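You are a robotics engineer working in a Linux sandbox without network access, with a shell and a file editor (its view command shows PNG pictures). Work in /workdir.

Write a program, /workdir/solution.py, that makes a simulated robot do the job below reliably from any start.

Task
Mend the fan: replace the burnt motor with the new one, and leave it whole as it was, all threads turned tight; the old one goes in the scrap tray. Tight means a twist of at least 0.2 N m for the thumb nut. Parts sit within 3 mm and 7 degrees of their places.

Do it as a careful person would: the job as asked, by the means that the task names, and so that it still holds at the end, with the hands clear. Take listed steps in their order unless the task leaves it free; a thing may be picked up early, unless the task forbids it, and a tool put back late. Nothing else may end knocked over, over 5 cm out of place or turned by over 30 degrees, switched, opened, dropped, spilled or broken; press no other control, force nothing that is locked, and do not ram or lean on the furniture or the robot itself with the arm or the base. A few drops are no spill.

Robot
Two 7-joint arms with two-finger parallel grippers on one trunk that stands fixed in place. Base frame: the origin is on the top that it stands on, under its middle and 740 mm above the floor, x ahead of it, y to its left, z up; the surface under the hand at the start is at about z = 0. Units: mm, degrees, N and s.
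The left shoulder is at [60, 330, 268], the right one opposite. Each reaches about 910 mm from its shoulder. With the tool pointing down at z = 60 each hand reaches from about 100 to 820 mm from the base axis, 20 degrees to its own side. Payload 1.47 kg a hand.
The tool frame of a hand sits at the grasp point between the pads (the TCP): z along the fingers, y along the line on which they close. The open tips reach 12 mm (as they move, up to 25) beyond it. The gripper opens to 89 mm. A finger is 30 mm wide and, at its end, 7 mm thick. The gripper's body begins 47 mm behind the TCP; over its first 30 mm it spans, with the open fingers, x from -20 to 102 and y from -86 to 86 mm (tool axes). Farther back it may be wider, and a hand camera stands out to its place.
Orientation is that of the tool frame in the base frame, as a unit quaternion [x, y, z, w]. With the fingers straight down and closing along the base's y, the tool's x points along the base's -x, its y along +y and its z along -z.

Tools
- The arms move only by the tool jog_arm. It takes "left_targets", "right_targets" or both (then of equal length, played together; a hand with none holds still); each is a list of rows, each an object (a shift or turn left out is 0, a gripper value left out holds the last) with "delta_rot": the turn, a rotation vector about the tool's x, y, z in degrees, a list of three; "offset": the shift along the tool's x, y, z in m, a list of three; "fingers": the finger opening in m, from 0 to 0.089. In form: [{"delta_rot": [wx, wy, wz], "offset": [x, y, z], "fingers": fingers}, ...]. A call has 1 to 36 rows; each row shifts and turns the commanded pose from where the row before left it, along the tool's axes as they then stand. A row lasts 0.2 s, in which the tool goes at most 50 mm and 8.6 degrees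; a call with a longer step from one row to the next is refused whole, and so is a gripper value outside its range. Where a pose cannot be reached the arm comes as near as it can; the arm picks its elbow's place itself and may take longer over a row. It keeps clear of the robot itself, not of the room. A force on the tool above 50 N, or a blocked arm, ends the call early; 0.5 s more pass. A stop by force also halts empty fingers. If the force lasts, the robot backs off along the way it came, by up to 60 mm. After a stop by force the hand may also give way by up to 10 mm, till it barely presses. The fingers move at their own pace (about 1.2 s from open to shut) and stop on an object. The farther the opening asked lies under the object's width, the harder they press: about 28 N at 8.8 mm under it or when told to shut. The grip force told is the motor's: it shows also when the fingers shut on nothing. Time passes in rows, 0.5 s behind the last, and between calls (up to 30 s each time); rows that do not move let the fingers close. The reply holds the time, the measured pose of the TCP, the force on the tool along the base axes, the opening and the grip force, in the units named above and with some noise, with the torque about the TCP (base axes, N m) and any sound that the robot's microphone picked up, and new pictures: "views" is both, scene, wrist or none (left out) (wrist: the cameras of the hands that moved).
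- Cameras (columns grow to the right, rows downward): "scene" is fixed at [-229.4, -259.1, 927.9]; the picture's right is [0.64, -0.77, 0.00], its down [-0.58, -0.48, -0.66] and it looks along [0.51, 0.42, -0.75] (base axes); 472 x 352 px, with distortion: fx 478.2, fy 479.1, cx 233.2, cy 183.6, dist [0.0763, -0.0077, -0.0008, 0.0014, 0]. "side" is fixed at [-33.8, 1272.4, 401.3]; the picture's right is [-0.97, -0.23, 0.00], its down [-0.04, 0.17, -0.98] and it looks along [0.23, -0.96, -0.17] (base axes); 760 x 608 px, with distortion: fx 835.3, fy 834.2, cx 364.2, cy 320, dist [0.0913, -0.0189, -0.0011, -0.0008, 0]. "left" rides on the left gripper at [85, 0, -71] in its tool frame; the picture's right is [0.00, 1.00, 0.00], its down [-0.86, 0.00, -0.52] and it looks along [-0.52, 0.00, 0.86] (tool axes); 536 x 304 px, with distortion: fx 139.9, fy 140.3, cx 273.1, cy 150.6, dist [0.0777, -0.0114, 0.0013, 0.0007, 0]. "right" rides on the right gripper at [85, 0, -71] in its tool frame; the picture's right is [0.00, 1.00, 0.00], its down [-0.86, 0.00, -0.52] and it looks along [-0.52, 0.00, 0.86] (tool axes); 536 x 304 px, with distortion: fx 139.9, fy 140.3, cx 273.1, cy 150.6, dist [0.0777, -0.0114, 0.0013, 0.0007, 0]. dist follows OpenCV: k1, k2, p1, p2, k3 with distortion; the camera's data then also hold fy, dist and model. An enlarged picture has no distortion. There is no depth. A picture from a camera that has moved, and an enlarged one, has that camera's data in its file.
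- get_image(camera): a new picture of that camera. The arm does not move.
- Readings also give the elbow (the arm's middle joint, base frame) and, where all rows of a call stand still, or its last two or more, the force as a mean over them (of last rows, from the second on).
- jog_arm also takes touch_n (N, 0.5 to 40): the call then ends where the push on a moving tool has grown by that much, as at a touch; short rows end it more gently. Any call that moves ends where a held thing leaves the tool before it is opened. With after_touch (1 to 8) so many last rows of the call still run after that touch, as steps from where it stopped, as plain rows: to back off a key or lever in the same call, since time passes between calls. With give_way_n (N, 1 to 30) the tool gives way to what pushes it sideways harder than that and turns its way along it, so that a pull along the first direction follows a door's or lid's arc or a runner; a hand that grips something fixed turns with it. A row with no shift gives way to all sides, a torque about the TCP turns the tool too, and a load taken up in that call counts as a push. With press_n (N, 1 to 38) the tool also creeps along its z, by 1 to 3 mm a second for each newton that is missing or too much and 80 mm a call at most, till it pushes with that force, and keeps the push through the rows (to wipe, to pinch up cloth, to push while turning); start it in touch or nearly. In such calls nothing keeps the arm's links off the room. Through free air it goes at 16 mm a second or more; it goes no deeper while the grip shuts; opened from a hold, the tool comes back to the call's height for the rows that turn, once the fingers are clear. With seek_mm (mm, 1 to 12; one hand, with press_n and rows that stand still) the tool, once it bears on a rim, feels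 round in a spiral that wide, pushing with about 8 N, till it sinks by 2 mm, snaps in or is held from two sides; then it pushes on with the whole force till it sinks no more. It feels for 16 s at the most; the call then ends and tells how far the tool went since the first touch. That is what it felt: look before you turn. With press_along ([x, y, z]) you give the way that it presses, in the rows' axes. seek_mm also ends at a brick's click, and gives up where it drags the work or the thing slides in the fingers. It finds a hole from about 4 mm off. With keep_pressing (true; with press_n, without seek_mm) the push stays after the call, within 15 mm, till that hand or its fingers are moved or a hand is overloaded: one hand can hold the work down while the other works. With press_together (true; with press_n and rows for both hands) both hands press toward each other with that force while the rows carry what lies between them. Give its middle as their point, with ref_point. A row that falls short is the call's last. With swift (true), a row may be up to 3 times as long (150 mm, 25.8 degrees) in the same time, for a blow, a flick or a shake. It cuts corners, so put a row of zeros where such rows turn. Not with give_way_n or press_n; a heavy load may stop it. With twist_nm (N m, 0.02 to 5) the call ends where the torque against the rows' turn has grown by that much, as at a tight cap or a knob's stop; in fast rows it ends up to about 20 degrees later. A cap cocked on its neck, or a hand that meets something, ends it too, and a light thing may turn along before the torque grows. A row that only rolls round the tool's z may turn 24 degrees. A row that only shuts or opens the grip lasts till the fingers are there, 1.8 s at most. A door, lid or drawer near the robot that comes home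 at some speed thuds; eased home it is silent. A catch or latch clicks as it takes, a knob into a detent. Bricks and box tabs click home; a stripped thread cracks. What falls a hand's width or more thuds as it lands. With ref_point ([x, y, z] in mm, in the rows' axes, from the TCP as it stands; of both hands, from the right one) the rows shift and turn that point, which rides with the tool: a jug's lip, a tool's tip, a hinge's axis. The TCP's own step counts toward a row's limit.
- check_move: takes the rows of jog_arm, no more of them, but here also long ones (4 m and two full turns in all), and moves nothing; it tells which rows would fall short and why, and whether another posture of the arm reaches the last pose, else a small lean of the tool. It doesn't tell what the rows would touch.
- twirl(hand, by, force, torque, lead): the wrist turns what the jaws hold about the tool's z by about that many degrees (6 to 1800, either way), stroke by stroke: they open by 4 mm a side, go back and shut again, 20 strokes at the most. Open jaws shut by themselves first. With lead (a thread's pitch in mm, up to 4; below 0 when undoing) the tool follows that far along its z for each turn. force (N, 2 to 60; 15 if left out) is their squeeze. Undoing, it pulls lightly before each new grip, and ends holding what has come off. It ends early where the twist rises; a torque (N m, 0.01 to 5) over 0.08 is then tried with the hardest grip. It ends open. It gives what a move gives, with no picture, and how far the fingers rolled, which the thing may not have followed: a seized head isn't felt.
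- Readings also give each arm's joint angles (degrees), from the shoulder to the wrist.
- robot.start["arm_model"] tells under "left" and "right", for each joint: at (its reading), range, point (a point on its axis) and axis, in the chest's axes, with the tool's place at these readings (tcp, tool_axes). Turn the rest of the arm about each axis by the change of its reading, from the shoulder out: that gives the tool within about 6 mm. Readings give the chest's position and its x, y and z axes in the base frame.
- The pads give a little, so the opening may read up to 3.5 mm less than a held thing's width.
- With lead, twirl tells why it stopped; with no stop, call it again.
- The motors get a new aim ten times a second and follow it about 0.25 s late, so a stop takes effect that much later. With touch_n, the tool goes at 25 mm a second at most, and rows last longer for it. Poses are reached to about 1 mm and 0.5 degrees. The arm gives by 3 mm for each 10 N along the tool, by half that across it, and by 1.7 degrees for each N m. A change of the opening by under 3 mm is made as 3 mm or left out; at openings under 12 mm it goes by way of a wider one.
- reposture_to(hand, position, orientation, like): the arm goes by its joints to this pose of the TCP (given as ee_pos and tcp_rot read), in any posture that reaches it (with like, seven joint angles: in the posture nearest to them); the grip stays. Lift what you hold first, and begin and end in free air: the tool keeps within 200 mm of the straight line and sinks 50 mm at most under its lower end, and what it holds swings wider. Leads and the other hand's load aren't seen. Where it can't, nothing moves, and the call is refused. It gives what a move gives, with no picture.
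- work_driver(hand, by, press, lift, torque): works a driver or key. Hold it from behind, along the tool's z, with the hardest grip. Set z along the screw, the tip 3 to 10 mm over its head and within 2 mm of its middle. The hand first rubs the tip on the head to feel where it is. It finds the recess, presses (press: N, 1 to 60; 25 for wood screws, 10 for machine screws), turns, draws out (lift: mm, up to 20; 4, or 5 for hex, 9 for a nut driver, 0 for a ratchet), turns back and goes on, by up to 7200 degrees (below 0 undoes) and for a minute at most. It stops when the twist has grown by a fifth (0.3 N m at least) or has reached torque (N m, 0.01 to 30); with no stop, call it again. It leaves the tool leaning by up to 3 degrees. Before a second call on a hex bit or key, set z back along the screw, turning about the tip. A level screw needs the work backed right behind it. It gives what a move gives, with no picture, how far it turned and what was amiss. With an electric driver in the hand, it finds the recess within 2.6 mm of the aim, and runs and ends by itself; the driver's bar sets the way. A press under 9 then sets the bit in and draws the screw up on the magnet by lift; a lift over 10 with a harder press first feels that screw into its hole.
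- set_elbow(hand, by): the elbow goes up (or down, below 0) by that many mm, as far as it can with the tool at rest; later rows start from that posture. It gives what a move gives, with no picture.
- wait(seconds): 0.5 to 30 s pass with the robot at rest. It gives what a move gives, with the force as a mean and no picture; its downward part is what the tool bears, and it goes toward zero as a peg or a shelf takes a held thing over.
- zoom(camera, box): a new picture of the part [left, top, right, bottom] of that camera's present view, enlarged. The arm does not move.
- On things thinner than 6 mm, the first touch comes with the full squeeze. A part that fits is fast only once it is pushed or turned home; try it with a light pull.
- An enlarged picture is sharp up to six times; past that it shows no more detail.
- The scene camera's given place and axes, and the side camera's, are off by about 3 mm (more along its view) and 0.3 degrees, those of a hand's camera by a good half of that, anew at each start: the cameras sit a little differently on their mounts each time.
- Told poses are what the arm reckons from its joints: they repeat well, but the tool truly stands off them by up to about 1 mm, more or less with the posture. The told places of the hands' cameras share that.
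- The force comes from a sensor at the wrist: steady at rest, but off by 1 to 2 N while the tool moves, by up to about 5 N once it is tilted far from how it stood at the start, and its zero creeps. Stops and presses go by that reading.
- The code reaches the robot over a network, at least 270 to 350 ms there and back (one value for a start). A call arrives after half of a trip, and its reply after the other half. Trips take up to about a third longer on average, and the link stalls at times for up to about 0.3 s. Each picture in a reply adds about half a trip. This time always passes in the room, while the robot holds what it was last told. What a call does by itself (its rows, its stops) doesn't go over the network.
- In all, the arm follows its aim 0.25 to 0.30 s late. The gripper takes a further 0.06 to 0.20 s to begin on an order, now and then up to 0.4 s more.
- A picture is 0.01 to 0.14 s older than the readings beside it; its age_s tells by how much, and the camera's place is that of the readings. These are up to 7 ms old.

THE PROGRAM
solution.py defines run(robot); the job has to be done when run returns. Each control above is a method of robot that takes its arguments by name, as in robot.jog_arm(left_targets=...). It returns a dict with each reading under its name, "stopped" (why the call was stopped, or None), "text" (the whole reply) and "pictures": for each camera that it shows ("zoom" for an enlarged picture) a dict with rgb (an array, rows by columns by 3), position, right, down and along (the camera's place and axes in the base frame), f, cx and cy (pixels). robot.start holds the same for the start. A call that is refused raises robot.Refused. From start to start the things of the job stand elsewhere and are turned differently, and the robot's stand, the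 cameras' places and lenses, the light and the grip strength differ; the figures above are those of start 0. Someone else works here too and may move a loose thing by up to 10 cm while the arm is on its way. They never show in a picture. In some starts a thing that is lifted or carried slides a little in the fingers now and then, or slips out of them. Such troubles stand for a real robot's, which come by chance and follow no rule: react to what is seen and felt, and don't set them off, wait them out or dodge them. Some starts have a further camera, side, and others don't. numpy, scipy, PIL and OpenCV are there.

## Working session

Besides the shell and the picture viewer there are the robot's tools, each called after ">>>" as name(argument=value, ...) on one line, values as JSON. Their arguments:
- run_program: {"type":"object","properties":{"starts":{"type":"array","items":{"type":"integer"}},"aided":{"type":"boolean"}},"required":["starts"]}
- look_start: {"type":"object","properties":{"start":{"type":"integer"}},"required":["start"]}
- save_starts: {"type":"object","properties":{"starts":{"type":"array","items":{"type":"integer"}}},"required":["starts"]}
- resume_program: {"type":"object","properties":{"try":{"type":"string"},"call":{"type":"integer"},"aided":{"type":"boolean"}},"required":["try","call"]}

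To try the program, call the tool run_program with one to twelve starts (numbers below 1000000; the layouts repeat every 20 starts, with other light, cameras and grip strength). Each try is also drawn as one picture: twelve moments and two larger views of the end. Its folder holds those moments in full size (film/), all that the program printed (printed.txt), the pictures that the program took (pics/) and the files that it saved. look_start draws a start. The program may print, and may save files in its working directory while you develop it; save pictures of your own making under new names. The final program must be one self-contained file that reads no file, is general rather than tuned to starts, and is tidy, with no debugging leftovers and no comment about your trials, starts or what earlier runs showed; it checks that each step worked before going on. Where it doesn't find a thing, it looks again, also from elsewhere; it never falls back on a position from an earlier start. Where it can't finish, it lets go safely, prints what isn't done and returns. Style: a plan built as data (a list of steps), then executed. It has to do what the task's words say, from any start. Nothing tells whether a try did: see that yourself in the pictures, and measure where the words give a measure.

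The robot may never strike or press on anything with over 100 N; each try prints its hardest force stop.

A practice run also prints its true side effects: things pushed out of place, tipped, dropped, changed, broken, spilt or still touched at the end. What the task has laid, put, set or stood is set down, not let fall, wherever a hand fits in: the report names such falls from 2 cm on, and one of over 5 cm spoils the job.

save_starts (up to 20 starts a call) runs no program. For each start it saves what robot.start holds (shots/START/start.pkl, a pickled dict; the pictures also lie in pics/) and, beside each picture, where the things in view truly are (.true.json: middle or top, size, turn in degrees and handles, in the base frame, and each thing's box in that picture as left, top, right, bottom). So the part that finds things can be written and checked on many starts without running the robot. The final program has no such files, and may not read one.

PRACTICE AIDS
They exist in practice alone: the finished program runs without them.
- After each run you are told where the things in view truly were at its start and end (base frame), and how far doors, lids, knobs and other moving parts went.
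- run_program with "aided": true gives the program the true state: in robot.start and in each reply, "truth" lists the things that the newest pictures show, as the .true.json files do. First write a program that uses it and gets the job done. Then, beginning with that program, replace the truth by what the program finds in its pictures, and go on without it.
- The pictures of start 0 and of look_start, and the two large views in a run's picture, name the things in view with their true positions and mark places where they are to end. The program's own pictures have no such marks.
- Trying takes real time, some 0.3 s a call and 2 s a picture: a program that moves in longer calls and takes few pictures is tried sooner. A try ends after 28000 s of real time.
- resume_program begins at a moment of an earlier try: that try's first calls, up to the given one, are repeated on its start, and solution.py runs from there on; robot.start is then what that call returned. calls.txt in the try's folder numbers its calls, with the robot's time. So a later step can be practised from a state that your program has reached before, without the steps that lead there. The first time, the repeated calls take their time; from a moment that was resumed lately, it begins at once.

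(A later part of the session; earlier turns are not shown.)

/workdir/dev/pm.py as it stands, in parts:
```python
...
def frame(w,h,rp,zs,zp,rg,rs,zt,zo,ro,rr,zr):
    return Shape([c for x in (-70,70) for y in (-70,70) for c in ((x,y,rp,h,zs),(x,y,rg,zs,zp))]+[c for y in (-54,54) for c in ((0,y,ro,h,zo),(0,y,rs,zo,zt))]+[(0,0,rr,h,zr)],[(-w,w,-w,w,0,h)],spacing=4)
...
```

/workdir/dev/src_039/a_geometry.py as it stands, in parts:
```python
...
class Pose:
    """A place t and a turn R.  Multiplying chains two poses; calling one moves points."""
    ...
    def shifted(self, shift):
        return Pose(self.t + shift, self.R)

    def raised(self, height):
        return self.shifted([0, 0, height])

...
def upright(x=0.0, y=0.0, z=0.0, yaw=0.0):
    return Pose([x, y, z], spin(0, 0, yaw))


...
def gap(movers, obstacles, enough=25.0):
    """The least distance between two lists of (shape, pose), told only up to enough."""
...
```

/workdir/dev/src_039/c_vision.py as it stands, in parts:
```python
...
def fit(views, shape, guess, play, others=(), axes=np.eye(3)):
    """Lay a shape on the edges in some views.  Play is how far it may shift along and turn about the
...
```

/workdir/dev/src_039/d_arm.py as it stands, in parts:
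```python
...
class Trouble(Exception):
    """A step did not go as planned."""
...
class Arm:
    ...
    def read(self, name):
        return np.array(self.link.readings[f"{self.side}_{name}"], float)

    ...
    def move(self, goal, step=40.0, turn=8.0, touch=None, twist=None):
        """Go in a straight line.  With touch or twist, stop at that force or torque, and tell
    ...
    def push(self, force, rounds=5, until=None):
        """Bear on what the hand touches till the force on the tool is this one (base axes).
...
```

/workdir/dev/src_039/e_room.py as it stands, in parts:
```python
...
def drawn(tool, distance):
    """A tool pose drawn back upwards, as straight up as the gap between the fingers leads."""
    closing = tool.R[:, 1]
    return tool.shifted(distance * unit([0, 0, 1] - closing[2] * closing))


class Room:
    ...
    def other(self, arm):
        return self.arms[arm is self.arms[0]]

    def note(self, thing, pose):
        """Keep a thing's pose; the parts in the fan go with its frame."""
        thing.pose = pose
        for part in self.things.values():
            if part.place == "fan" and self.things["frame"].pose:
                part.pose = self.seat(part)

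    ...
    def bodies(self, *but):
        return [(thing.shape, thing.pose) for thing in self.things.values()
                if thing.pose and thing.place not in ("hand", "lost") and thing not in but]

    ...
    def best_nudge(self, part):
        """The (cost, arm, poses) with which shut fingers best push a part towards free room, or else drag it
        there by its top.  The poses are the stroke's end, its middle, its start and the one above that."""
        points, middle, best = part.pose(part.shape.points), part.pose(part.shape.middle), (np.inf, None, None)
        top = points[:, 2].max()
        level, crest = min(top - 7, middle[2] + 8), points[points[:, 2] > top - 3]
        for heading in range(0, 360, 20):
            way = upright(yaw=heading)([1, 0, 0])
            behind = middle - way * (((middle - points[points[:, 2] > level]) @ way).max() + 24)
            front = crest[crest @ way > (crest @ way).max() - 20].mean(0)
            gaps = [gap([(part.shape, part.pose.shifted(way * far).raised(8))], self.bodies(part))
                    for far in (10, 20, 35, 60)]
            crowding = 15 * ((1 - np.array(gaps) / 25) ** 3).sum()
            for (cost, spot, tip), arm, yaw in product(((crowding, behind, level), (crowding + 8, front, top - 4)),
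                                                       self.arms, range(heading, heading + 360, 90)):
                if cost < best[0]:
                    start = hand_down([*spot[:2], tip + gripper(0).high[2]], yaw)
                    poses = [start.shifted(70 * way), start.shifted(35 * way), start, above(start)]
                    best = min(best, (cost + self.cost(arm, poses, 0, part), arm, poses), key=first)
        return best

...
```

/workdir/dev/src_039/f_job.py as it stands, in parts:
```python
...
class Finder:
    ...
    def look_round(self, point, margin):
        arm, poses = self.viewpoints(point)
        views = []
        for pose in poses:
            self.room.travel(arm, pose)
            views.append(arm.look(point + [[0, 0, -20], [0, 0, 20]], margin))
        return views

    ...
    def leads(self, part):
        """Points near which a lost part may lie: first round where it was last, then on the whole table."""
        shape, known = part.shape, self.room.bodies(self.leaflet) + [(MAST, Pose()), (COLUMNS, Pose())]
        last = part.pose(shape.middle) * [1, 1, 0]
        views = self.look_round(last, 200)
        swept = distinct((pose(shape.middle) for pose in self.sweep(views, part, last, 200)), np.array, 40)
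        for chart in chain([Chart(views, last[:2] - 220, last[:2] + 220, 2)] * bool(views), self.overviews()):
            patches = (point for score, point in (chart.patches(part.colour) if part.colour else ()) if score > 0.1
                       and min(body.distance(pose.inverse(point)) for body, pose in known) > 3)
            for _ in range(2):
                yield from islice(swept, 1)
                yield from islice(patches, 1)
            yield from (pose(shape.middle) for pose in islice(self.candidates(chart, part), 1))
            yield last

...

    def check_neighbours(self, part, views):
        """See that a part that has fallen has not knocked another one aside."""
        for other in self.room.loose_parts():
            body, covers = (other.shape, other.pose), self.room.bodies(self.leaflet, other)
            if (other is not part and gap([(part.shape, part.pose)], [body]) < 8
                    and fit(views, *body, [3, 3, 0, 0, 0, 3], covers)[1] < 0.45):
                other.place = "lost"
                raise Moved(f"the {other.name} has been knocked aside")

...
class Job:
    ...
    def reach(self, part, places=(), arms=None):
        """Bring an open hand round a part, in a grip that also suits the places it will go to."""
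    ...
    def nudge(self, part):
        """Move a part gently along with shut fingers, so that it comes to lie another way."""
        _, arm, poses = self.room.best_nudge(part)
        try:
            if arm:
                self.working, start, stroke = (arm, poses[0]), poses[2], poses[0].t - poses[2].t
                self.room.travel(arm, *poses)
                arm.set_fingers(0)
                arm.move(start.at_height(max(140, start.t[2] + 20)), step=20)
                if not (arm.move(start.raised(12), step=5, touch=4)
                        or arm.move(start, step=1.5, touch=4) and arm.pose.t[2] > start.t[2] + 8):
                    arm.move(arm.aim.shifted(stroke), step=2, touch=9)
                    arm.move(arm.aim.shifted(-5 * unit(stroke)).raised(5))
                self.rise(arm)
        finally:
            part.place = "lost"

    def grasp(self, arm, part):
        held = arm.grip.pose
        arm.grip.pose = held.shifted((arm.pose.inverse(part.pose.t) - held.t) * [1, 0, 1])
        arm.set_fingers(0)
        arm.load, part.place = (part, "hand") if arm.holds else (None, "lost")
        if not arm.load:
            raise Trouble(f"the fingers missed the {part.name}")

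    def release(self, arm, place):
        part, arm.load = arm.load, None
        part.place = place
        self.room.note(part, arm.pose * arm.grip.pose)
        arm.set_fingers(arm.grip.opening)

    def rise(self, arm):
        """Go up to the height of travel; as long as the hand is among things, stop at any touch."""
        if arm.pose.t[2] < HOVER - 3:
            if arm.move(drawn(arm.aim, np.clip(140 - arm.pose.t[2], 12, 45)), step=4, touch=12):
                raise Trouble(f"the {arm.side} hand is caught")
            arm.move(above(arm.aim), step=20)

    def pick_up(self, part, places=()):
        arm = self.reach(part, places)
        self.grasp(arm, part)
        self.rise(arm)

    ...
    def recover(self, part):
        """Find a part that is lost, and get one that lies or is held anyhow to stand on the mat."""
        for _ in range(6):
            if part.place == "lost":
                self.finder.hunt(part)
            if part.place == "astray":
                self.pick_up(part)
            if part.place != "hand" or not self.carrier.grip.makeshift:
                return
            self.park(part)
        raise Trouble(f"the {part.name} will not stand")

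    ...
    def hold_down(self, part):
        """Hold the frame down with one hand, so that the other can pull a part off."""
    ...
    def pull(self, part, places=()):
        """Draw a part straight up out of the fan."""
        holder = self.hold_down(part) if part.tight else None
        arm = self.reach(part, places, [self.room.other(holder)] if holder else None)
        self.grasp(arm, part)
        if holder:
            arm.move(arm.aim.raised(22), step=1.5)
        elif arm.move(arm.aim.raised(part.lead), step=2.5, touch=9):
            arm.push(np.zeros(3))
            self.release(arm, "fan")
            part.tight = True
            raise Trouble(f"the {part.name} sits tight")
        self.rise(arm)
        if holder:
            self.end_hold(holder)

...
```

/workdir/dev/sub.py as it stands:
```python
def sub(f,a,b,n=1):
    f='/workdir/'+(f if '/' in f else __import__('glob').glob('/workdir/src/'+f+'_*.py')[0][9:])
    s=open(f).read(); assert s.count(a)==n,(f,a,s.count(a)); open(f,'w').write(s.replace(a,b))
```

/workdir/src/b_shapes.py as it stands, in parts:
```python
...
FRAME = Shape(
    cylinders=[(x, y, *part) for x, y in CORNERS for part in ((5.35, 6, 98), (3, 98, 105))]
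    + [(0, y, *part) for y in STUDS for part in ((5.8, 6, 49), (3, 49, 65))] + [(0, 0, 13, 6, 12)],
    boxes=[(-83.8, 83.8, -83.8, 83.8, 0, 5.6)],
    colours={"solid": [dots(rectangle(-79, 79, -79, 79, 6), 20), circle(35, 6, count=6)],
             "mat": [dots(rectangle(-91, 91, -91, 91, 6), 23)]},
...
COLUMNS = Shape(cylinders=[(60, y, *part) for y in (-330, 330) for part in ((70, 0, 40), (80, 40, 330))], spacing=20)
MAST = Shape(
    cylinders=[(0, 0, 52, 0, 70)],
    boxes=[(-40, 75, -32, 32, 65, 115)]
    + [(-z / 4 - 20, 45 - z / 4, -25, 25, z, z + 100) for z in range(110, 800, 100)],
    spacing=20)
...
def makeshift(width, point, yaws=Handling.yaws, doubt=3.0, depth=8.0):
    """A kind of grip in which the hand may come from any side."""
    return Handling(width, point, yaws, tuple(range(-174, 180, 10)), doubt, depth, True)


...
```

```bash
cd /workdir; sed -n 10,144p src/f_job.py; sed -n 85,190p src/b_shapes.py; sed -n 1,72p src/e_room.py
```

```text
class Finder:
    """Finds things with the hand cameras and notes their poses in the room."""

    def __init__(self, room):
        self.room, self.frame, self.leaflet = room, room.things["frame"], room.things["leaflet"]
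        self.chart = None           # of the whole table, from the last survey

    def covers(self, arm, *but):
        """The bodies that may hide something from a hand's camera."""
        return self.room.bodies(self.leaflet, *but) + arm.bodies(arm.pose)[2:]

    def confirm(self, arm, thing, guess, play=8.0):
        """Look closely at where a thing is thought to stand, and note its pose if it is there."""
        shape = thing.shape
        view = arm.look(guess(shape.points), margin=play + 6)
        turn = min(np.degrees(play / shape.radius), 12) * (shape.period > 1)
        pose, score = fit([view], shape, guess, [play, play, 0, 0, 0, turn], self.covers(arm, thing))
        if score < 0.45 or (thing.place != "tray" and not arm.load and likeness(view, shape, pose) < 0.1):
            return False
        self.room.note(thing, pose)
        return True

    def candidates(self, chart, thing):
        """The poses in which a chart may show a thing standing on the mat."""
        for score, guess in chart.search(thing.shape):
            taken = any(np.linalg.norm(pose.t - guess.t) < 0.4 * shape.radius + 5 and pose.t[2] < 3
                        for shape, pose in self.room.bodies(thing))
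            if score > 0.1 and not taken:
                before = thing.pose.yaw if thing.pose else guess.yaw
                yield upright(*guess.t, before + wrap(guess.yaw - before, thing.shape.period))

    def search(self, arms, chart, thing):
        """Try the likeliest places for a thing on a chart, with the nearest camera first."""
        for guess in self.candidates(chart, thing):
            if thing is self.leaflet:
                self.room.note(thing, guess)
                return True
            if any(self.confirm(arm, thing, guess, 12)
                   for arm in sorted(arms, key=lambda arm: np.linalg.norm(arm.pose.t - guess.t))):
                return True
        return False

    def overviews(self):
        """Charts of the whole table, seen from more and more places."""
        arms, views = [arm for arm in self.room.arms if not arm.way_back], []
        for rank, (x, y, z, yaw) in enumerate(LOOKOUTS):
            for arm in arms:
                lookout = hand_down([x, arm.outward * y, z if self.leaflet.pose else HIGH], arm.outward * yaw)
                with suppress(Trouble):
                    (self.room.travel if rank else self.room.go)(arm, lookout)
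                if rank or arm is arms[-1]:
                    views += [each.look() for each in ([arm] if rank else arms)]
                    self.note_walls(Chart(views, *TABLE, 3))
                    self.chart = Chart(views[:], np.maximum(TABLE[0], self.room.low[:2]), self.room.high[:2], 3)
                    yield self.chart

    def survey(self, missing):
        """Look over the table till these things are found."""
        for chart in self.overviews():
            missing = [thing for thing in missing if not self.search(self.room.arms, chart, thing)]
            if not missing:
                return
        raise Missing(f"the {missing[0].name} is not to be found")

    def note_walls(self, chart):
        """There is no wall above the mat, as far as it reaches in one piece from before the robot."""
        _, patches = cv2.connectedComponents(cv2.morphologyEx(np.uint8(chart.layer("mat", 0) > 0.8), cv2.MORPH_OPEN,
                                                              np.ones((5, 5))))
        mat = (patches > 0) & np.isin(patches, patches[np.linalg.norm(chart.grid, axis=2) < 400])
        xs, ys = chart.grid[mat.sum(1) > 30, 0, 0], chart.grid[0, mat.sum(0) > 30, 1]
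        if len(xs) and len(ys):
            self.room.low[1] = min(self.room.low[1], ys.min())
            self.room.high = np.maximum(self.room.high, [xs.max(), ys.max(), 0])

    def check(self, arm, thing):
        """Look at a thing once more.  If it is not where it was, ask for a new start."""
        before = thing.pose
        if self.confirm(arm, thing, before):
            return
        near = before.t[:2] - 170, before.t[:2] + 170
        if thing.handlings:
            thing.place = "lost"
        elif not self.search([arm], Chart([arm.look(before(thing.shape.points), margin=120)], *near, 2), thing):
            arm.move(above(arm.aim))
            self.survey([thing])
        raise Moved(f"the {thing.name} is not where it was")

    def watch(self, arm):
        """Check on those things round a hand in whose place its camera now shows bare mat."""
        view, near = arm.look(), 110 + arm.load.shape.radius
        for thing in self.room.things.values():
            if (thing.place == "table" and thing is not self.leaflet
                    and np.linalg.norm((thing.pose.t - arm.pose.t)[:2]) < near + thing.shape.radius):
                body = thing.pose(np.vstack([points for name, points in thing.shape.colours.items() if name != "mat"]))
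                if view.sample(view.colour("mat"), view.project(body)[None]).mean() > 0.8:
                    self.check(arm, thing)

    def bare_places(self, arm, rest):
        """Poses in which an arm's load would rest free on the mat, the handiest first."""
        chart, points = self.chart, rest(arm.load.shape.points[::3])
        bare = np.uint8(chart.layer("mat", 0) > 0.5)
        for body, pose in self.room.bodies():
            cells = (pose(body.points)[:, :2] - chart.low) / chart.cell
            cv2.fillConvexPoly(bare, cv2.convexHull(np.int32(cells[:, ::-1]).copy()), 0)
        free = distance_transform_edt(bare) * chart.cell
        spots = chart.grid[::7, ::7][free[::7, ::7] > (45 if rest.lean < 1 else 80)]
        reach = np.linalg.norm(spots - arm.shoulder[:2], axis=1)
        awkward = np.abs(reach - np.clip(reach, 290, 520)) + 2 * np.maximum(0, 150 - spots[:, 0])
        spots = spots[np.argsort(np.linalg.norm(spots - self.frame.pose.t[:2], axis=1) + 3 * awkward)]
        places = (upright(*spot, 0, yaw) for spot in spots for yaw in range(0, 360, 45))
        return list(islice((place * rest for place in places if chart.lookup(free, place(points)).min() > 33), 400))

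    def check_grip(self, arm):
        """See whether the load has slid in the fingers, and if so, how it lies now."""
        part, held = arm.load, arm.pose * arm.grip.pose
        if part.soft:
            return
        views = [arm.look(held(part.shape.points), margin=8)]
        twist = 2 * (part.shape.period > 1)
        _, snug_score = fit(views, part.shape, held, [1, 0.7, 1, 0.5, 1, twist], axes=arm.pose.R)
        slid, slid_score = fit(views, part.shape, held, [6, 0.7, 8, 0.5, 12, twist], axes=arm.pose.R)
        change = np.linalg.norm(slid(part.shape.points) - held(part.shape.points), axis=1).mean()
        if max(snug_score, slid_score) < 0.4 or arm.opening < arm.grip.width - 5:
            arm.grip.makeshift = True
        elif slid_score > snug_score + 0.05 and change > 2:
            arm.grip.pose = arm.pose.inverse * slid

    def sits(self, arm, part):
        """Whether the camera shows a part in its place in the fan."""
        self.check(arm, self.frame)
        seat, covers = self.room.seat(part), self.covers(arm, part)
        views = [arm.look(seat(part.shape.points), margin=10)]
        twist = 3 * (part.shape.period > 1)
        _, seated = fit(views, part.shape, seat, [1, 1, 0.5, 0.5, 0.5, twist], covers)
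        _, astray = fit(views, part.shape, seat.raised(5), [3, 3, 7, 6, 6, 2 * twist], covers)

@dataclass
class Handling:
    """A kind of grip on a part."""
    width: float                # of the part between the fingers
    point: tuple                # on the part, which the finger tips go to or pass by depth
    yaws: tuple = tuple(range(0, 360, 30))      # that the hand may have on the part
    tilts: tuple = (0,)
    doubt: float = 3.0          # the more, the less it is to be trusted
    depth: float = 0.0
    makeshift: bool = False     # only good for putting the part down somewhere better


def makeshift(width, point, yaws=Handling.yaws, doubt=3.0, depth=8.0):
    """A kind of grip in which the hand may come from any side."""
    return Handling(width, point, yaws, tuple(range(-174, 180, 10)), doubt, depth, True)


@dataclass
class Grip:
    pose: Pose                  # of the part, in the tool frame
    width: float
    makeshift: bool
    short: float                # by how much the fingers stay short of their place, to keep off the ground

    @property
    def opening(self):
        return self.width + 12

    @property
    def fingers(self):
        return gripper(round(self.width))

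    def tool(self, place):
        """The tool's pose when the part is at this place."""
        return place * self.pose.inverse


@dataclass(eq=False)
class Thing:
    name: str
    shape: Shape
    handlings: tuple = ()
    seat: Pose = None           # its place in the fan, in the frame's axes
    lead: float = 0.0           # how far above its seat it can first meet the fan
    leans: tuple = ()           # at which it may be put down, on the way to getting it upright after a fall
    colour: str = None          # that shows on it, and hardly anywhere else
    place: str = "fan"          # or "table", "hand", "tray", "lost", or "astray" when it lies anyhow
    pose: Pose = None
    soft: bool = False          # it loses its shape in the grip
    tight: bool = False         # the fan has to be held down to get it off
    sweep: float = 0.0          # how far the hand rolls to either side, to work its thread
    turns: float = 0.0          # how far it is on its thread

    def grips(self, handling):
        """The grips of one kind that can be had on the part as it lies now."""
        fingers, askew = gripper(round(handling.width)), handling.makeshift or self.place == "astray"
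        heights = max(0, self.shape.lowest(self.pose)) + np.array([1.8, 4.6, 7.4] if askew else [1.8])
        for yaw, tilt in product(handling.yaws, handling.tilts):
            deep = self.pose * hand_down(handling.point, yaw, tilt) * Pose([0, 0, handling.depth - fingers.high[2]])
            if deep.lean < 133 or handling.makeshift and self.place == "fan":
                continue
            for short in np.unique(np.maximum(0, heights - fingers.lowest(deep))):
                tool = deep.raised(short)
                grip = Grip(tool.inverse * self.pose, handling.width, askew, short)
                if (short < handling.depth + 1 and is_off_ground(tool) and self.rests(grip)
                        and gap([(gripper(round(grip.opening)), tool)], [(self.shape, self.pose)], 1) > 0.5):
                    yield grip

    def rests(self, grip):
        """The poses at the origin in which a grip can set the part down, the most upright first."""
        leans = (0, *(side * lean for lean in self.leans for side in (1, -1)), 180)
        rests = (Pose(R=spin(*lean * unit(grip.pose.R[1] * [1, 1, 0]))) for lean in leans)
        rests = (rest.raised(max(0, -self.shape.lowest(rest), -grip.fingers.lowest(grip.tool(rest)))) for rest in rests)
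        return [rest for rest in rests if is_off_ground(grip.tool(rest))]


def is_off_ground(tool):
    return tool.lean > 97 and WRIST.lowest(tool) > 13


def list_things():
    motor = (Handling(46, (14, 0, 15), (0, 180), (0, -20, 20), 4), Handling(71, (13.5, 0, 16), (-90, 90), (-20, 20), 6),
             *(makeshift(46, (x, 0, 17), (0, 180), 4 + abs(x - 10) / 5) for x in (10, 28, -8)),
             makeshift(71, (13.5, 0, 17), (-90, 90), 6), makeshift(31.5, (45, 0, 18), (0, 180), 15, 4),
             makeshift(4, (0, 0, 57), doubt=25))
    grommet = Handling(24.8, (0, 0, 2)), makeshift(24.8, (0, 0, 5), tuple(range(0, 360, 15)))
    nut = Handling(24.8, (0, 0, 3), tuple(range(0, 360, 60))), replace(grommet[1], point=(0, 0, 11.5))
    bridge = (Handling(34, (0, 0, 5), (-90, 90)),
              *(makeshift(34, (0, y, z), (-90, 90), 3 + abs(y) / 15) for y in (0, -46, 46, -60, 60) for z in (1, 11)))
    wheel = (Handling(18, (0, 0, 19.5)), *(makeshift(18, (0, 0, z), depth=5) for z in (24, 29)),
             *(makeshift(40, upright(yaw=yaw)([49, -8, 8]), (yaw, yaw + 180), 20) for yaw in range(0, 360, 72)))
    guard = (Handling(32, (0, 0, 14)), *(makeshift(32, (0, 0, z), depth=5) for z in (19, 24)),
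             *(makeshift(14.7, (x, y, 6), (45 * np.sign(x * y), -135 * np.sign(x * y)), 20) for x, y in CORNERS))
    things = [
        Thing("frame", FRAME, place="table"), Thing("tray", TRAY, place="table"),
        Thing("leaflet", LEAFLET, place="table"),
        Thing("new motor", NEW_MOTOR, motor, upright(z=6), 10, (25, 100), "blue", place="table"),
        Thing("burnt motor", BURNT_MOTOR, motor, upright(z=6), 10, (25, 100), "dark"),
        Thing("grommet", GROMMET, grommet, upright(z=38), 50, (100,), "dark", soft=True),
        Thing("bridge", BRIDGE, bridge, upright(z=40), 48, (55, 65, 78)),
        *(Thing(name, NUT, nut, upright(0, y, 52), 14, (100,), "brass", sweep=88, turns=THREAD)
          for name, y in zip(("first nut", "second nut"), STUDS)),
        Thing("wheel", WHEEL, wheel, upright(z=70), 19, (30, 55, 70)),
        Thing("guard", GUARD, guard, upright(z=98), 9, (30, 55, 70), tight=True)]
    return {thing.name: thing for thing in things}


# ------------------------------------------------------------------------------------ planning

HOVER = 205     # the TCP's height at which a hand and its load pass over the fan
HIGH = 380      # and over the leaflet
DETOUR = 25     # the cost of having to put a part down and take it again
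first = itemgetter(0)

# Ways for shut fingers to bear on the frame's plate from the side, below the guard: the place (x, y) on the
# plate, the hand's swing away from straight out, and its tilt.
HOLDS = [(42, 68, -15, 55), (42, 72, -30, 63), (42, 66, 15, 55), (36, 68, 0, -38), (40, 73, 15, -38)]


def above(pose):
    return pose.at_height(max(HOVER, pose.t[2]))


def drawn(tool, distance):
    """A tool pose drawn back upwards, as straight up as the gap between the fingers leads."""
    closing = tool.R[:, 1]
    return tool.shifted(distance * unit([0, 0, 1] - closing[2] * closing))


class Room:
    """What stands round the arms, and the choice of postures and ways that keep clear of it."""

    def __init__(self, arms, things):
        self.arms, self.things = arms, things
        self.low, self.high = np.array([-600.0, -500, 0]), np.array([630.0, 500, 2000])     # no wall within these
        self.failures = []          # (arm, tool pose) that have not worked in the present step

    def other(self, arm):
        return self.arms[arm is self.arms[0]]

    def note(self, thing, pose):
        """Keep a thing's pose; the parts in the fan go with its frame."""
        thing.pose = pose
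        for part in self.things.values():
            if part.place == "fan" and self.things["frame"].pose:
                part.pose = self.seat(part)

    def seat(self, part):
        return self.things["frame"].pose * part.seat

    def sunk(self, shape, pose):
        """How deep a body would reach into the table or the frame's plate; below 0 if it is above them."""
        points = (self.things["frame"].pose.inverse * pose)(shape.points)
        return (6 * (np.abs(points[:, :2]).max(1) < 81) - points[:, 2]).max()

    def loose_parts(self):
        return [thing for thing in self.things.values() if thing.handlings and thing.place == "table"]

    def bodies(self, *but):
        return [(thing.shape, thing.pose) for thing in self.things.values()
                if thing.pose and thing.place not in ("hand", "lost") and thing not in but]

    def station(self, arm):
        """The joints and the pose in which an arm waits while the other one works."""
        return arm.station or self.rest_station(arm)

    def rest_station(self, arm):
        """Out of the other arm's way: as far aside as the wall allows, with the shoulder's bulge to the rear."""
        end = self.high[1] if arm.outward > 0 else -self.low[1]
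        aside = np.degrees(np.arcsin(np.clip((end - abs(arm.shoulder[1]) - 150) / 470, 0, 0.6)))
        joints = np.array([100, 0, -100 - aside, 90, 0, 90, 50])
        return joints, arm.tool_poses(joints[None])[0]

    def obstacles(self, arm, *but):
        hand = self.station(self.other(arm))[1]
        return self.bodies(*but) + [(MAST, Pose()), (COLUMNS, Pose()), (gripper(0), hand), (WRIST, hand)]
```

```bash
cd /workdir; cat dev/sub.py; cat > /tmp/p.py <<'EOF'
exec(open('/workdir/dev/sub.py').read())
sub('b', '''             *(makeshift(40, upright(yaw=yaw)([49, -8, 8]), (yaw, yaw + 180), 20) for yaw in range(0, 360, 72)))''',
 '''             *(makeshift(36, upright(yaw=yaw)([55, -9, 8]), (yaw - 10, yaw + 170), 20) for yaw in range(0, 360, 72)))''')
sub('b', '''    pose: Pose = None
    soft: bool = False ''', '''    pose: Pose = None
    weight: float = 0.5         # N, roughly
    soft: bool = False ''')
sub('b', '''(25, 100), "blue", place="table"),''', '''(25, 100), "blue", place="table", weight=4),''')
sub('b', '''BURNT_MOTOR, motor, upright(z=6), 10, (25, 100), "dark"),''', '''BURNT_MOTOR, motor, upright(z=6), 10, (25, 100), "dark", weight=4),''')
sub('e', '''            crowding = 15 * ((1 - np.array(gaps) / 25) ** 3).sum()
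            for (cost, spot, tip), arm, yaw in product(((crowding, behind, level), (crowding + 8, front, top - 4)),
                                                       self.arms, range(heading, heading + 360, 90)):
''', '''            crowding = 15 * ((1 - np.array(gaps) / 25) ** 3).sum()
            kinds = (crowding, behind, level), (crowding + 8 * (1 + len(self.failures)), front, top - 4)
            for (cost, spot, tip), arm, yaw in product(kinds, self.arms, range(heading, heading + 360, 90)):
''')
sub('f', '''                if not (arm.move(start.raised(12), step=5, touch=4)
                        or arm.move(start, step=1.5, touch=4) and arm.pose.t[2] > start.t[2] + 8):
                    arm.move(arm.aim.shifted(stroke), step=2, touch=9)
''', '''                on_top = arm.move(start.raised(12), step=5, touch=4) or arm.move(start, step=1.5, touch=4)
                if arm.pose.t[2] < start.t[2] + 8:
                    if on_top:
                        arm.push(np.array([0, 0, 6.0]))
                    arm.move(arm.aim.shifted(stroke), step=2, touch=9)
''')
sub('f', '''            if part.place == "astray":
                self.pick_up(part)
''', '''            if part.place == "astray":
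                in_fan = gap([(part.shape, part.pose)], [(FRAME, self.frame.pose)]) < 5
                (self.pull if in_fan else self.pick_up)(part)
''')
sub('f', '''        """Draw a part straight up out of the fan."""
        holder = self.hold_down(part) if part.tight else None
        arm = self.reach(part, places, [self.room.other(holder)] if holder else None)
        self.grasp(arm, part)
        if holder:
            arm.move(arm.aim.raised(22), step=1.5)
        elif arm.move(arm.aim.raised(part.lead), step=2.5, touch=9):
            arm.push(np.zeros(3))
            self.release(arm, "fan")
            part.tight = True
            raise Trouble(f"the {part.name} sits tight")
        self.rise(arm)
''', '''        """Draw a part up out of the fan, from its seat or from where it has fallen."""
        seated, tight = part.place == "fan", part.tight
        part.tight = tight and seated
        holder = self.hold_down(part) if tight else None
        arm = self.reach(part, places, [self.room.other(holder)] if holder else None)
        self.grasp(arm, part)
        if not seated:
            arm.push(np.zeros(3), rounds=2)
        lead, limit = (part.lead, 9) if seated else (50, part.weight + 5)
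        if holder:
            arm.move(drawn(arm.aim, 22 if seated else lead), step=1.5)
        elif arm.move(drawn(arm.aim, lead), step=2.5, touch=limit):
            arm.push(np.zeros(3))
            self.release(arm, "fan" if seated else "lost")
            part.tight = True
            raise Trouble(f"the {part.name} sits tight")
        part.tight = False
        self.rise(arm)
''')
sub('f', '''        views = self.look_round(last, 200)
        swept =''', '''        views = self.look_round(last, 200)
        self.check_frame(views, last)
        known = self.room.bodies(self.leaflet) + [(MAST, Pose()), (COLUMNS, Pose())]
        swept =''')
sub('f', '''        shape, known = part.shape, self.room.bodies(self.leaflet) + [(MAST, Pose()), (COLUMNS, Pose())]
        last = part.pose(shape.middle) * [1, 1, 0]
''', '''        shape, last = part.shape, part.pose(part.shape.middle) * [1, 1, 0]
''')
sub('f', '''    def check_neighbours(self, part, views):''', '''    def check_frame(self, views, point):
        """What falls on the fan may shift it a little."""
        if views and np.linalg.norm(self.frame.pose.t - point) < 150:
            pose, score = fit(views, FRAME, self.frame.pose, [12, 12, 0, 0, 0, 5], self.room.bodies(self.frame))
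            if score > 0.6:
                self.room.note(self.frame, pose)

    def check_neighbours(self, part, views):''')
EOF
python /tmp/p.py; sed -n 73,112p src/e_room.py; cat build.sh; cat dev/dryall.sh
```

```text
def sub(f,a,b,n=1):
    f='/workdir/'+(f if '/' in f else __import__('glob').glob('/workdir/src/'+f+'_*.py')[0][9:])
    s=open(f).read(); assert s.count(a)==n,(f,a,s.count(a)); open(f,'w').write(s.replace(a,b))
    def elbow_room(self, arm, joints, beside):
        """How many mm each posture has to spare towards the walls, the table, the mast, the leaflet,
        the arm's own shoulder, the other arm, whose joints are beside, and whatever it has bumped into."""
        balls, radii, hand, leaflet = arm.skeleton(joints), arm.RADII, arm.HAND, self.things["leaflet"].pose
        walls = np.minimum(balls - self.low, self.high - balls) - radii[:, None]
        room = np.minimum(MAST.distance(balls) - radii, walls[..., 2])
        if leaflet:
            room = np.minimum(room, LEAFLET.distance(leaflet.inverse(balls)) - radii)
        own = (np.linalg.norm(balls[:, :, None] - balls[:, None, :4], axis=3).min(2) - radii - radii[0])[:, hand]
        apart = np.linalg.norm(balls[:, :, None] - self.other(arm).skeleton(beside[None])[0], axis=3)
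        apart = (apart - radii - radii[:, None])[:, ~np.outer(hand, hand)]
        bumps = 6 * np.abs(joints[:, None] - arm.bumps)[..., :6].max(2)
        return np.hstack([walls[..., :2].min(2) - 10, room[:, ~hand] - 10, own, apart - 22, bumps - 80]).min(1)

    def strain(self, arm, joints):
        """How awkward each posture is; infinite where it must not be taken."""
        slack = arm.slack(joints)
        spare = self.elbow_room(arm, joints, self.station(self.other(arm))[0])
        cost = 5 * (ramp(-slack, -25, -5) ** 2).sum(1) + 4 * ramp(-spare, -40, 0) ** 2 + (joints[:, 2] / 50) ** 2
        return np.where((slack.min(1) < 5) | (spare < 0), np.inf, cost)

    def postures(self, arm, poses):
        """Postures for the last of some poses that a hand passes through, and the strain of that way."""
        joints = arm.postures(poses[0])
        costs = np.zeros(len(joints))
        for pose in poses if len(joints) else ():
            joints, reached = arm.solve(joints, pose)
            costs = np.where(reached, costs + 2 * self.strain(arm, joints) / len(poses), np.inf)
        return joints, costs

    def cost(self, arm, poses, opening, but=None):
        """How ill it suits an arm to work at the first of these poses, coming by way of the others."""
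        cost = sum(20.0 for failed, pose in self.failures if failed is arm
                   and np.linalg.norm(pose.t - poses[0].t) + np.linalg.norm(pose.turn_to(poses[0])) < 15)
        obstacles = self.obstacles(arm, but)
        for pose in poses:
            hand = [(gripper(round(opening)), pose), (WRIST, pose)]
            gaps = np.array([gap(hand, [obstacle]) for obstacle in obstacles])
            if gaps.min() < (1.5 if pose.t[2] < poses[0].t[2] + 30 else 6):
                return np.inf
#!/bin/bash
# usage: build.sh [final | STEPS]
cd /workdir
cat src/[a-f]_*.py > solution.py
if [ "$1" != final ]; then [ -n "$1" ] && echo "STEPS = $1" >> solution.py; cat dev/harness.py >> solution.py; fi
python -m pyflakes solution.py 2>/dev/null | head; python -c "compile(open('solution.py').read(),'s','exec')"
(timeout 1500 python dev/dry.py 0 1 2 3 4 5 6 7 8 9 > /tmp/a.txt 2>&1 &  timeout 1500 python dev/dry.py 10 11 12 13 14 15 16 17 18 19 > /tmp/b.txt 2>&1; wait); cat /tmp/a.txt /tmp/b.txt | uniq -c
```

```bash
cd /workdir; export OMP_NUM_THREADS=1; ./build.sh; bash dev/dryall.sh | tail -30; grep -c FAIL /tmp/a.txt /tmp/b.txt; ./build.sh final; python dev/lint.py solution.py | tail -3
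```

```text
      1 0 yf=110 motor=[317. 295.] sim=1276 cpu=26 high=0/16 hold:r(45,-79,105,55) guar:l(320,460) whee:r(194,-65) burn:r firs:r(320,103) seco:r(320,19) brid:r(341,-107) grom:r(320,166) burn:r(240,-250) new:r grom:r brid:r firs:r seco:r whee:r guar:l []
      1 1 yf=160 motor=[193. 294.] sim=1407 cpu=46 high=10/31 hold:r(45,-79,105,55) guar:l(320,460) whee:r(173,-23) burn:r firs:r(383,-170) seco:r(446,-191) brid:r(404,-275) grom:r(509,-170) burn:r(240,-200) [new motor cost 40 right mk False w 71 lean 20] new:r grom:r brid:r firs:r seco:r whee:r guar:l []
      1 2 yf=10 motor=[ 31. 150.] sim=1370 cpu=42 high=5/21 hold:l(45,79,-105,55) guar:r(425,-275) whee:r(152,187) burn:r firs:r(236,-149) seco:r(173,-128) brid:r(404,-422) grom:r(299,-212) burn:l(218,-350) [new motor cost 32 right mk False w 46 lean 0] new:r grom:l brid:r firs:l seco:l whee:r guar:r []
      1 3 yf=-40 motor=[230.  91.] sim=1304 cpu=30 high=0/16 hold:r(49,-85,120,63) guar:l(320,208) whee:l(194,-212) burn:l firs:l(320,-44) seco:l(320,-128) brid:l(488,208) grom:l(320,19) burn:r(240,-400) new:r grom:r brid:l firs:l seco:l whee:l guar:r []
      1 4 yf=110 motor=[351. 250.] sim=1275 cpu=30 high=0/16 hold:r(45,-79,105,55) guar:l(341,418) whee:r(194,-65) burn:r firs:r(320,103) seco:r(320,19) brid:r(341,-128) grom:r(362,-23) burn:r(240,-250) new:r grom:r brid:r firs:r seco:r whee:r guar:l []
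      1 5 yf=160 motor=[181. 423.] sim=1357 cpu=44 high=2/21 hold:r(45,-79,105,55) guar:l(362,376) whee:r(173,-23) burn:r firs:r(278,19) seco:r(278,-44) brid:r(383,-275) grom:r(488,-254) burn:r(218,-200) [new motor cost 41 left mk False w 71 lean 20] new:l grom:r brid:r firs:r seco:r whee:r guar:l []
      1 6 yf=-40 motor=[162. 147.] sim=1299 cpu=28 high=0/16 hold:l(45,79,-105,55) guar:r(425,-401) whee:r(299,124) burn:r firs:l(320,-44) seco:l(320,-107) brid:l(152,-191) grom:l(320,19) burn:r(240,-400) new:r grom:r brid:l firs:l seco:l whee:l guar:r []
      1 7 yf=60 motor=[270. 228.] sim=1319 cpu=30 high=0/18 hold:r(45,-79,105,55) guar:l(362,355) whee:l(173,-128) burn:l firs:l(299,-65) seco:r(320,40) brid:r(320,-170) grom:r(173,208) burn:l(240,-300) new:r grom:r brid:r firs:r seco:r whee:l guar:l []
      1 8 yf=10 motor=[221. 222.] sim=1300 cpu=30 high=8/22 hold:r(49,-85,120,63) guar:l(362,355) whee:l(173,-170) burn:l firs:l(320,-65) seco:l(278,-128) brid:l(509,355) grom:l(341,-128) burn:l(218,-350) new:r grom:r brid:l firs:l seco:l whee:l guar:l []
      1 9 yf=60 motor=[314.  80.] sim=1317 cpu=27 high=0/17 hold:r(45,-79,105,55) guar:l(341,397) whee:l(173,-128) burn:l firs:l(320,-2) seco:r(299,-65) brid:r(173,208) grom:r(362,-44) burn:l(240,-300) new:l grom:l brid:r firs:r seco:r whee:l guar:l []
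      1 10 yf=60 motor=[265. 364.] sim=1329 cpu=36 high=0/17 hold:r(45,-79,105,55) guar:l(404,397) whee:l(173,-128) burn:l firs:l(299,-65) seco:r(299,-128) brid:r(173,208) grom:r(341,-191) burn:l(240,-300) [new motor cost 22 right mk False w 71 lean 20] new:r grom:r brid:r firs:r seco:r whee:l guar:l []
      1 11 yf=60 motor=[196. 291.] sim=1440 cpu=38 high=6/23 hold:r(45,-79,105,55) guar:l(362,376) whee:l(173,-128) burn:l firs:l(278,-86) seco:r(194,208) brid:r(404,-275) grom:r(299,-149) burn:l(240,-300) [new motor cost 38 right mk False w 46 lean 20] new:r grom:l brid:r firs:l seco:r whee:l guar:l []
      1 12 yf=60 motor=[324. 298.] sim=1326 cpu=31 high=0/18 hold:r(45,-79,105,55) guar:l(404,397) whee:l(173,-128) burn:l firs:l(320,61) seco:r(299,-65) brid:r(173,208) grom:r(320,124) burn:l(240,-300) new:r grom:r brid:r firs:r seco:r whee:l guar:l []
      1 13 yf=60 motor=[220. 370.] sim=1347 cpu=28 high=0/18 hold:r(45,-79,105,55) guar:l(362,418) whee:l(173,-128) burn:l firs:l(320,61) seco:r(299,-65) brid:r(173,208) grom:r(278,-128) burn:l(240,-300) [new motor cost 21 right mk False w 71 lean 20] new:r grom:l brid:r firs:r seco:r whee:l guar:l []
      1 14 yf=-140 motor=[ 67. 151.] sim=1359 cpu=31 high=0/21 hold:l(45,79,-105,55) guar:r(215,61) whee:l(341,208) burn:l firs:l(446,187) seco:l(509,187) brid:l(383,313) grom:l(215,-275) burn:r(240,-500) [new motor cost 20 right mk False w 71 lean 20] new:r grom:l brid:l firs:l seco:l whee:l guar:l []
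      1 15 yf=60 motor=[232. 200.] sim=1318 cpu=34 high=0/17 hold:l(85,49,-150,63) guar:r(404,-422) whee:r(257,-128) burn:r firs:r(320,61) seco:r(341,124) brid:r(236,292) grom:r(320,-2) burn:l(240,-300) new:l grom:l brid:r firs:r seco:r whee:l guar:r []
      1 16 yf=110 motor=[286. 280.] sim=1275 cpu=30 high=0/16 hold:r(45,-79,105,55) guar:l(341,418) whee:r(194,-65) burn:r firs:r(320,103) seco:r(320,19) brid:r(341,-86) grom:r(362,61) burn:r(240,-250) new:r grom:r brid:r firs:r seco:r whee:r guar:l []
      1 17 yf=10 motor=[206. 237.] sim=1319 cpu=31 high=6/20 hold:l(49,85,-120,63) guar:r(425,-422) whee:r(236,-170) burn:r firs:r(173,145) seco:r(236,145) brid:r(341,187) grom:r(131,187) burn:r(240,-350) new:r grom:r brid:r firs:r seco:r whee:l guar:r []
      1 18 yf=10 motor=[ 50. 224.] sim=1272 cpu=30 high=0/16 hold:l(49,85,-120,63) guar:r(236,208) whee:r(299,-149) burn:r firs:r(320,19) seco:r(341,-44) brid:r(404,-359) grom:r(320,82) burn:r(240,-350) [new motor cost 27 right mk False w 46 lean 20] new:r grom:r brid:r firs:r seco:r whee:r guar:r []
      1 19 yf=-40 motor=[130. 155.] sim=1357 cpu=37 high=4/22 hold:l(45,79,-105,55) guar:r(425,-338) whee:r(383,-506) burn:r firs:l(152,-191) seco:l(215,-191) brid:l(362,313) grom:l(215,103) burn:l(240,-400) new:r grom:r brid:l firs:l seco:l whee:r guar:r []
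/tmp/a.txt:0
/tmp/b.txt:0
unused globals {'run'}
unused methods []
long lines []
```

```bash
cd /workdir; ./build.sh final; cp -r src dev/src_040; wc -l solution.py; grep -n "truth\|open(\|STEPS\|TEST" solution.py | head; python dev/lint.py solution.py | tail -3; ls runs | tail -3
```

```text
2089 solution.py
unused globals {'run'}
unused methods []
long lines []
039_start4
039_start8
039_start9
```

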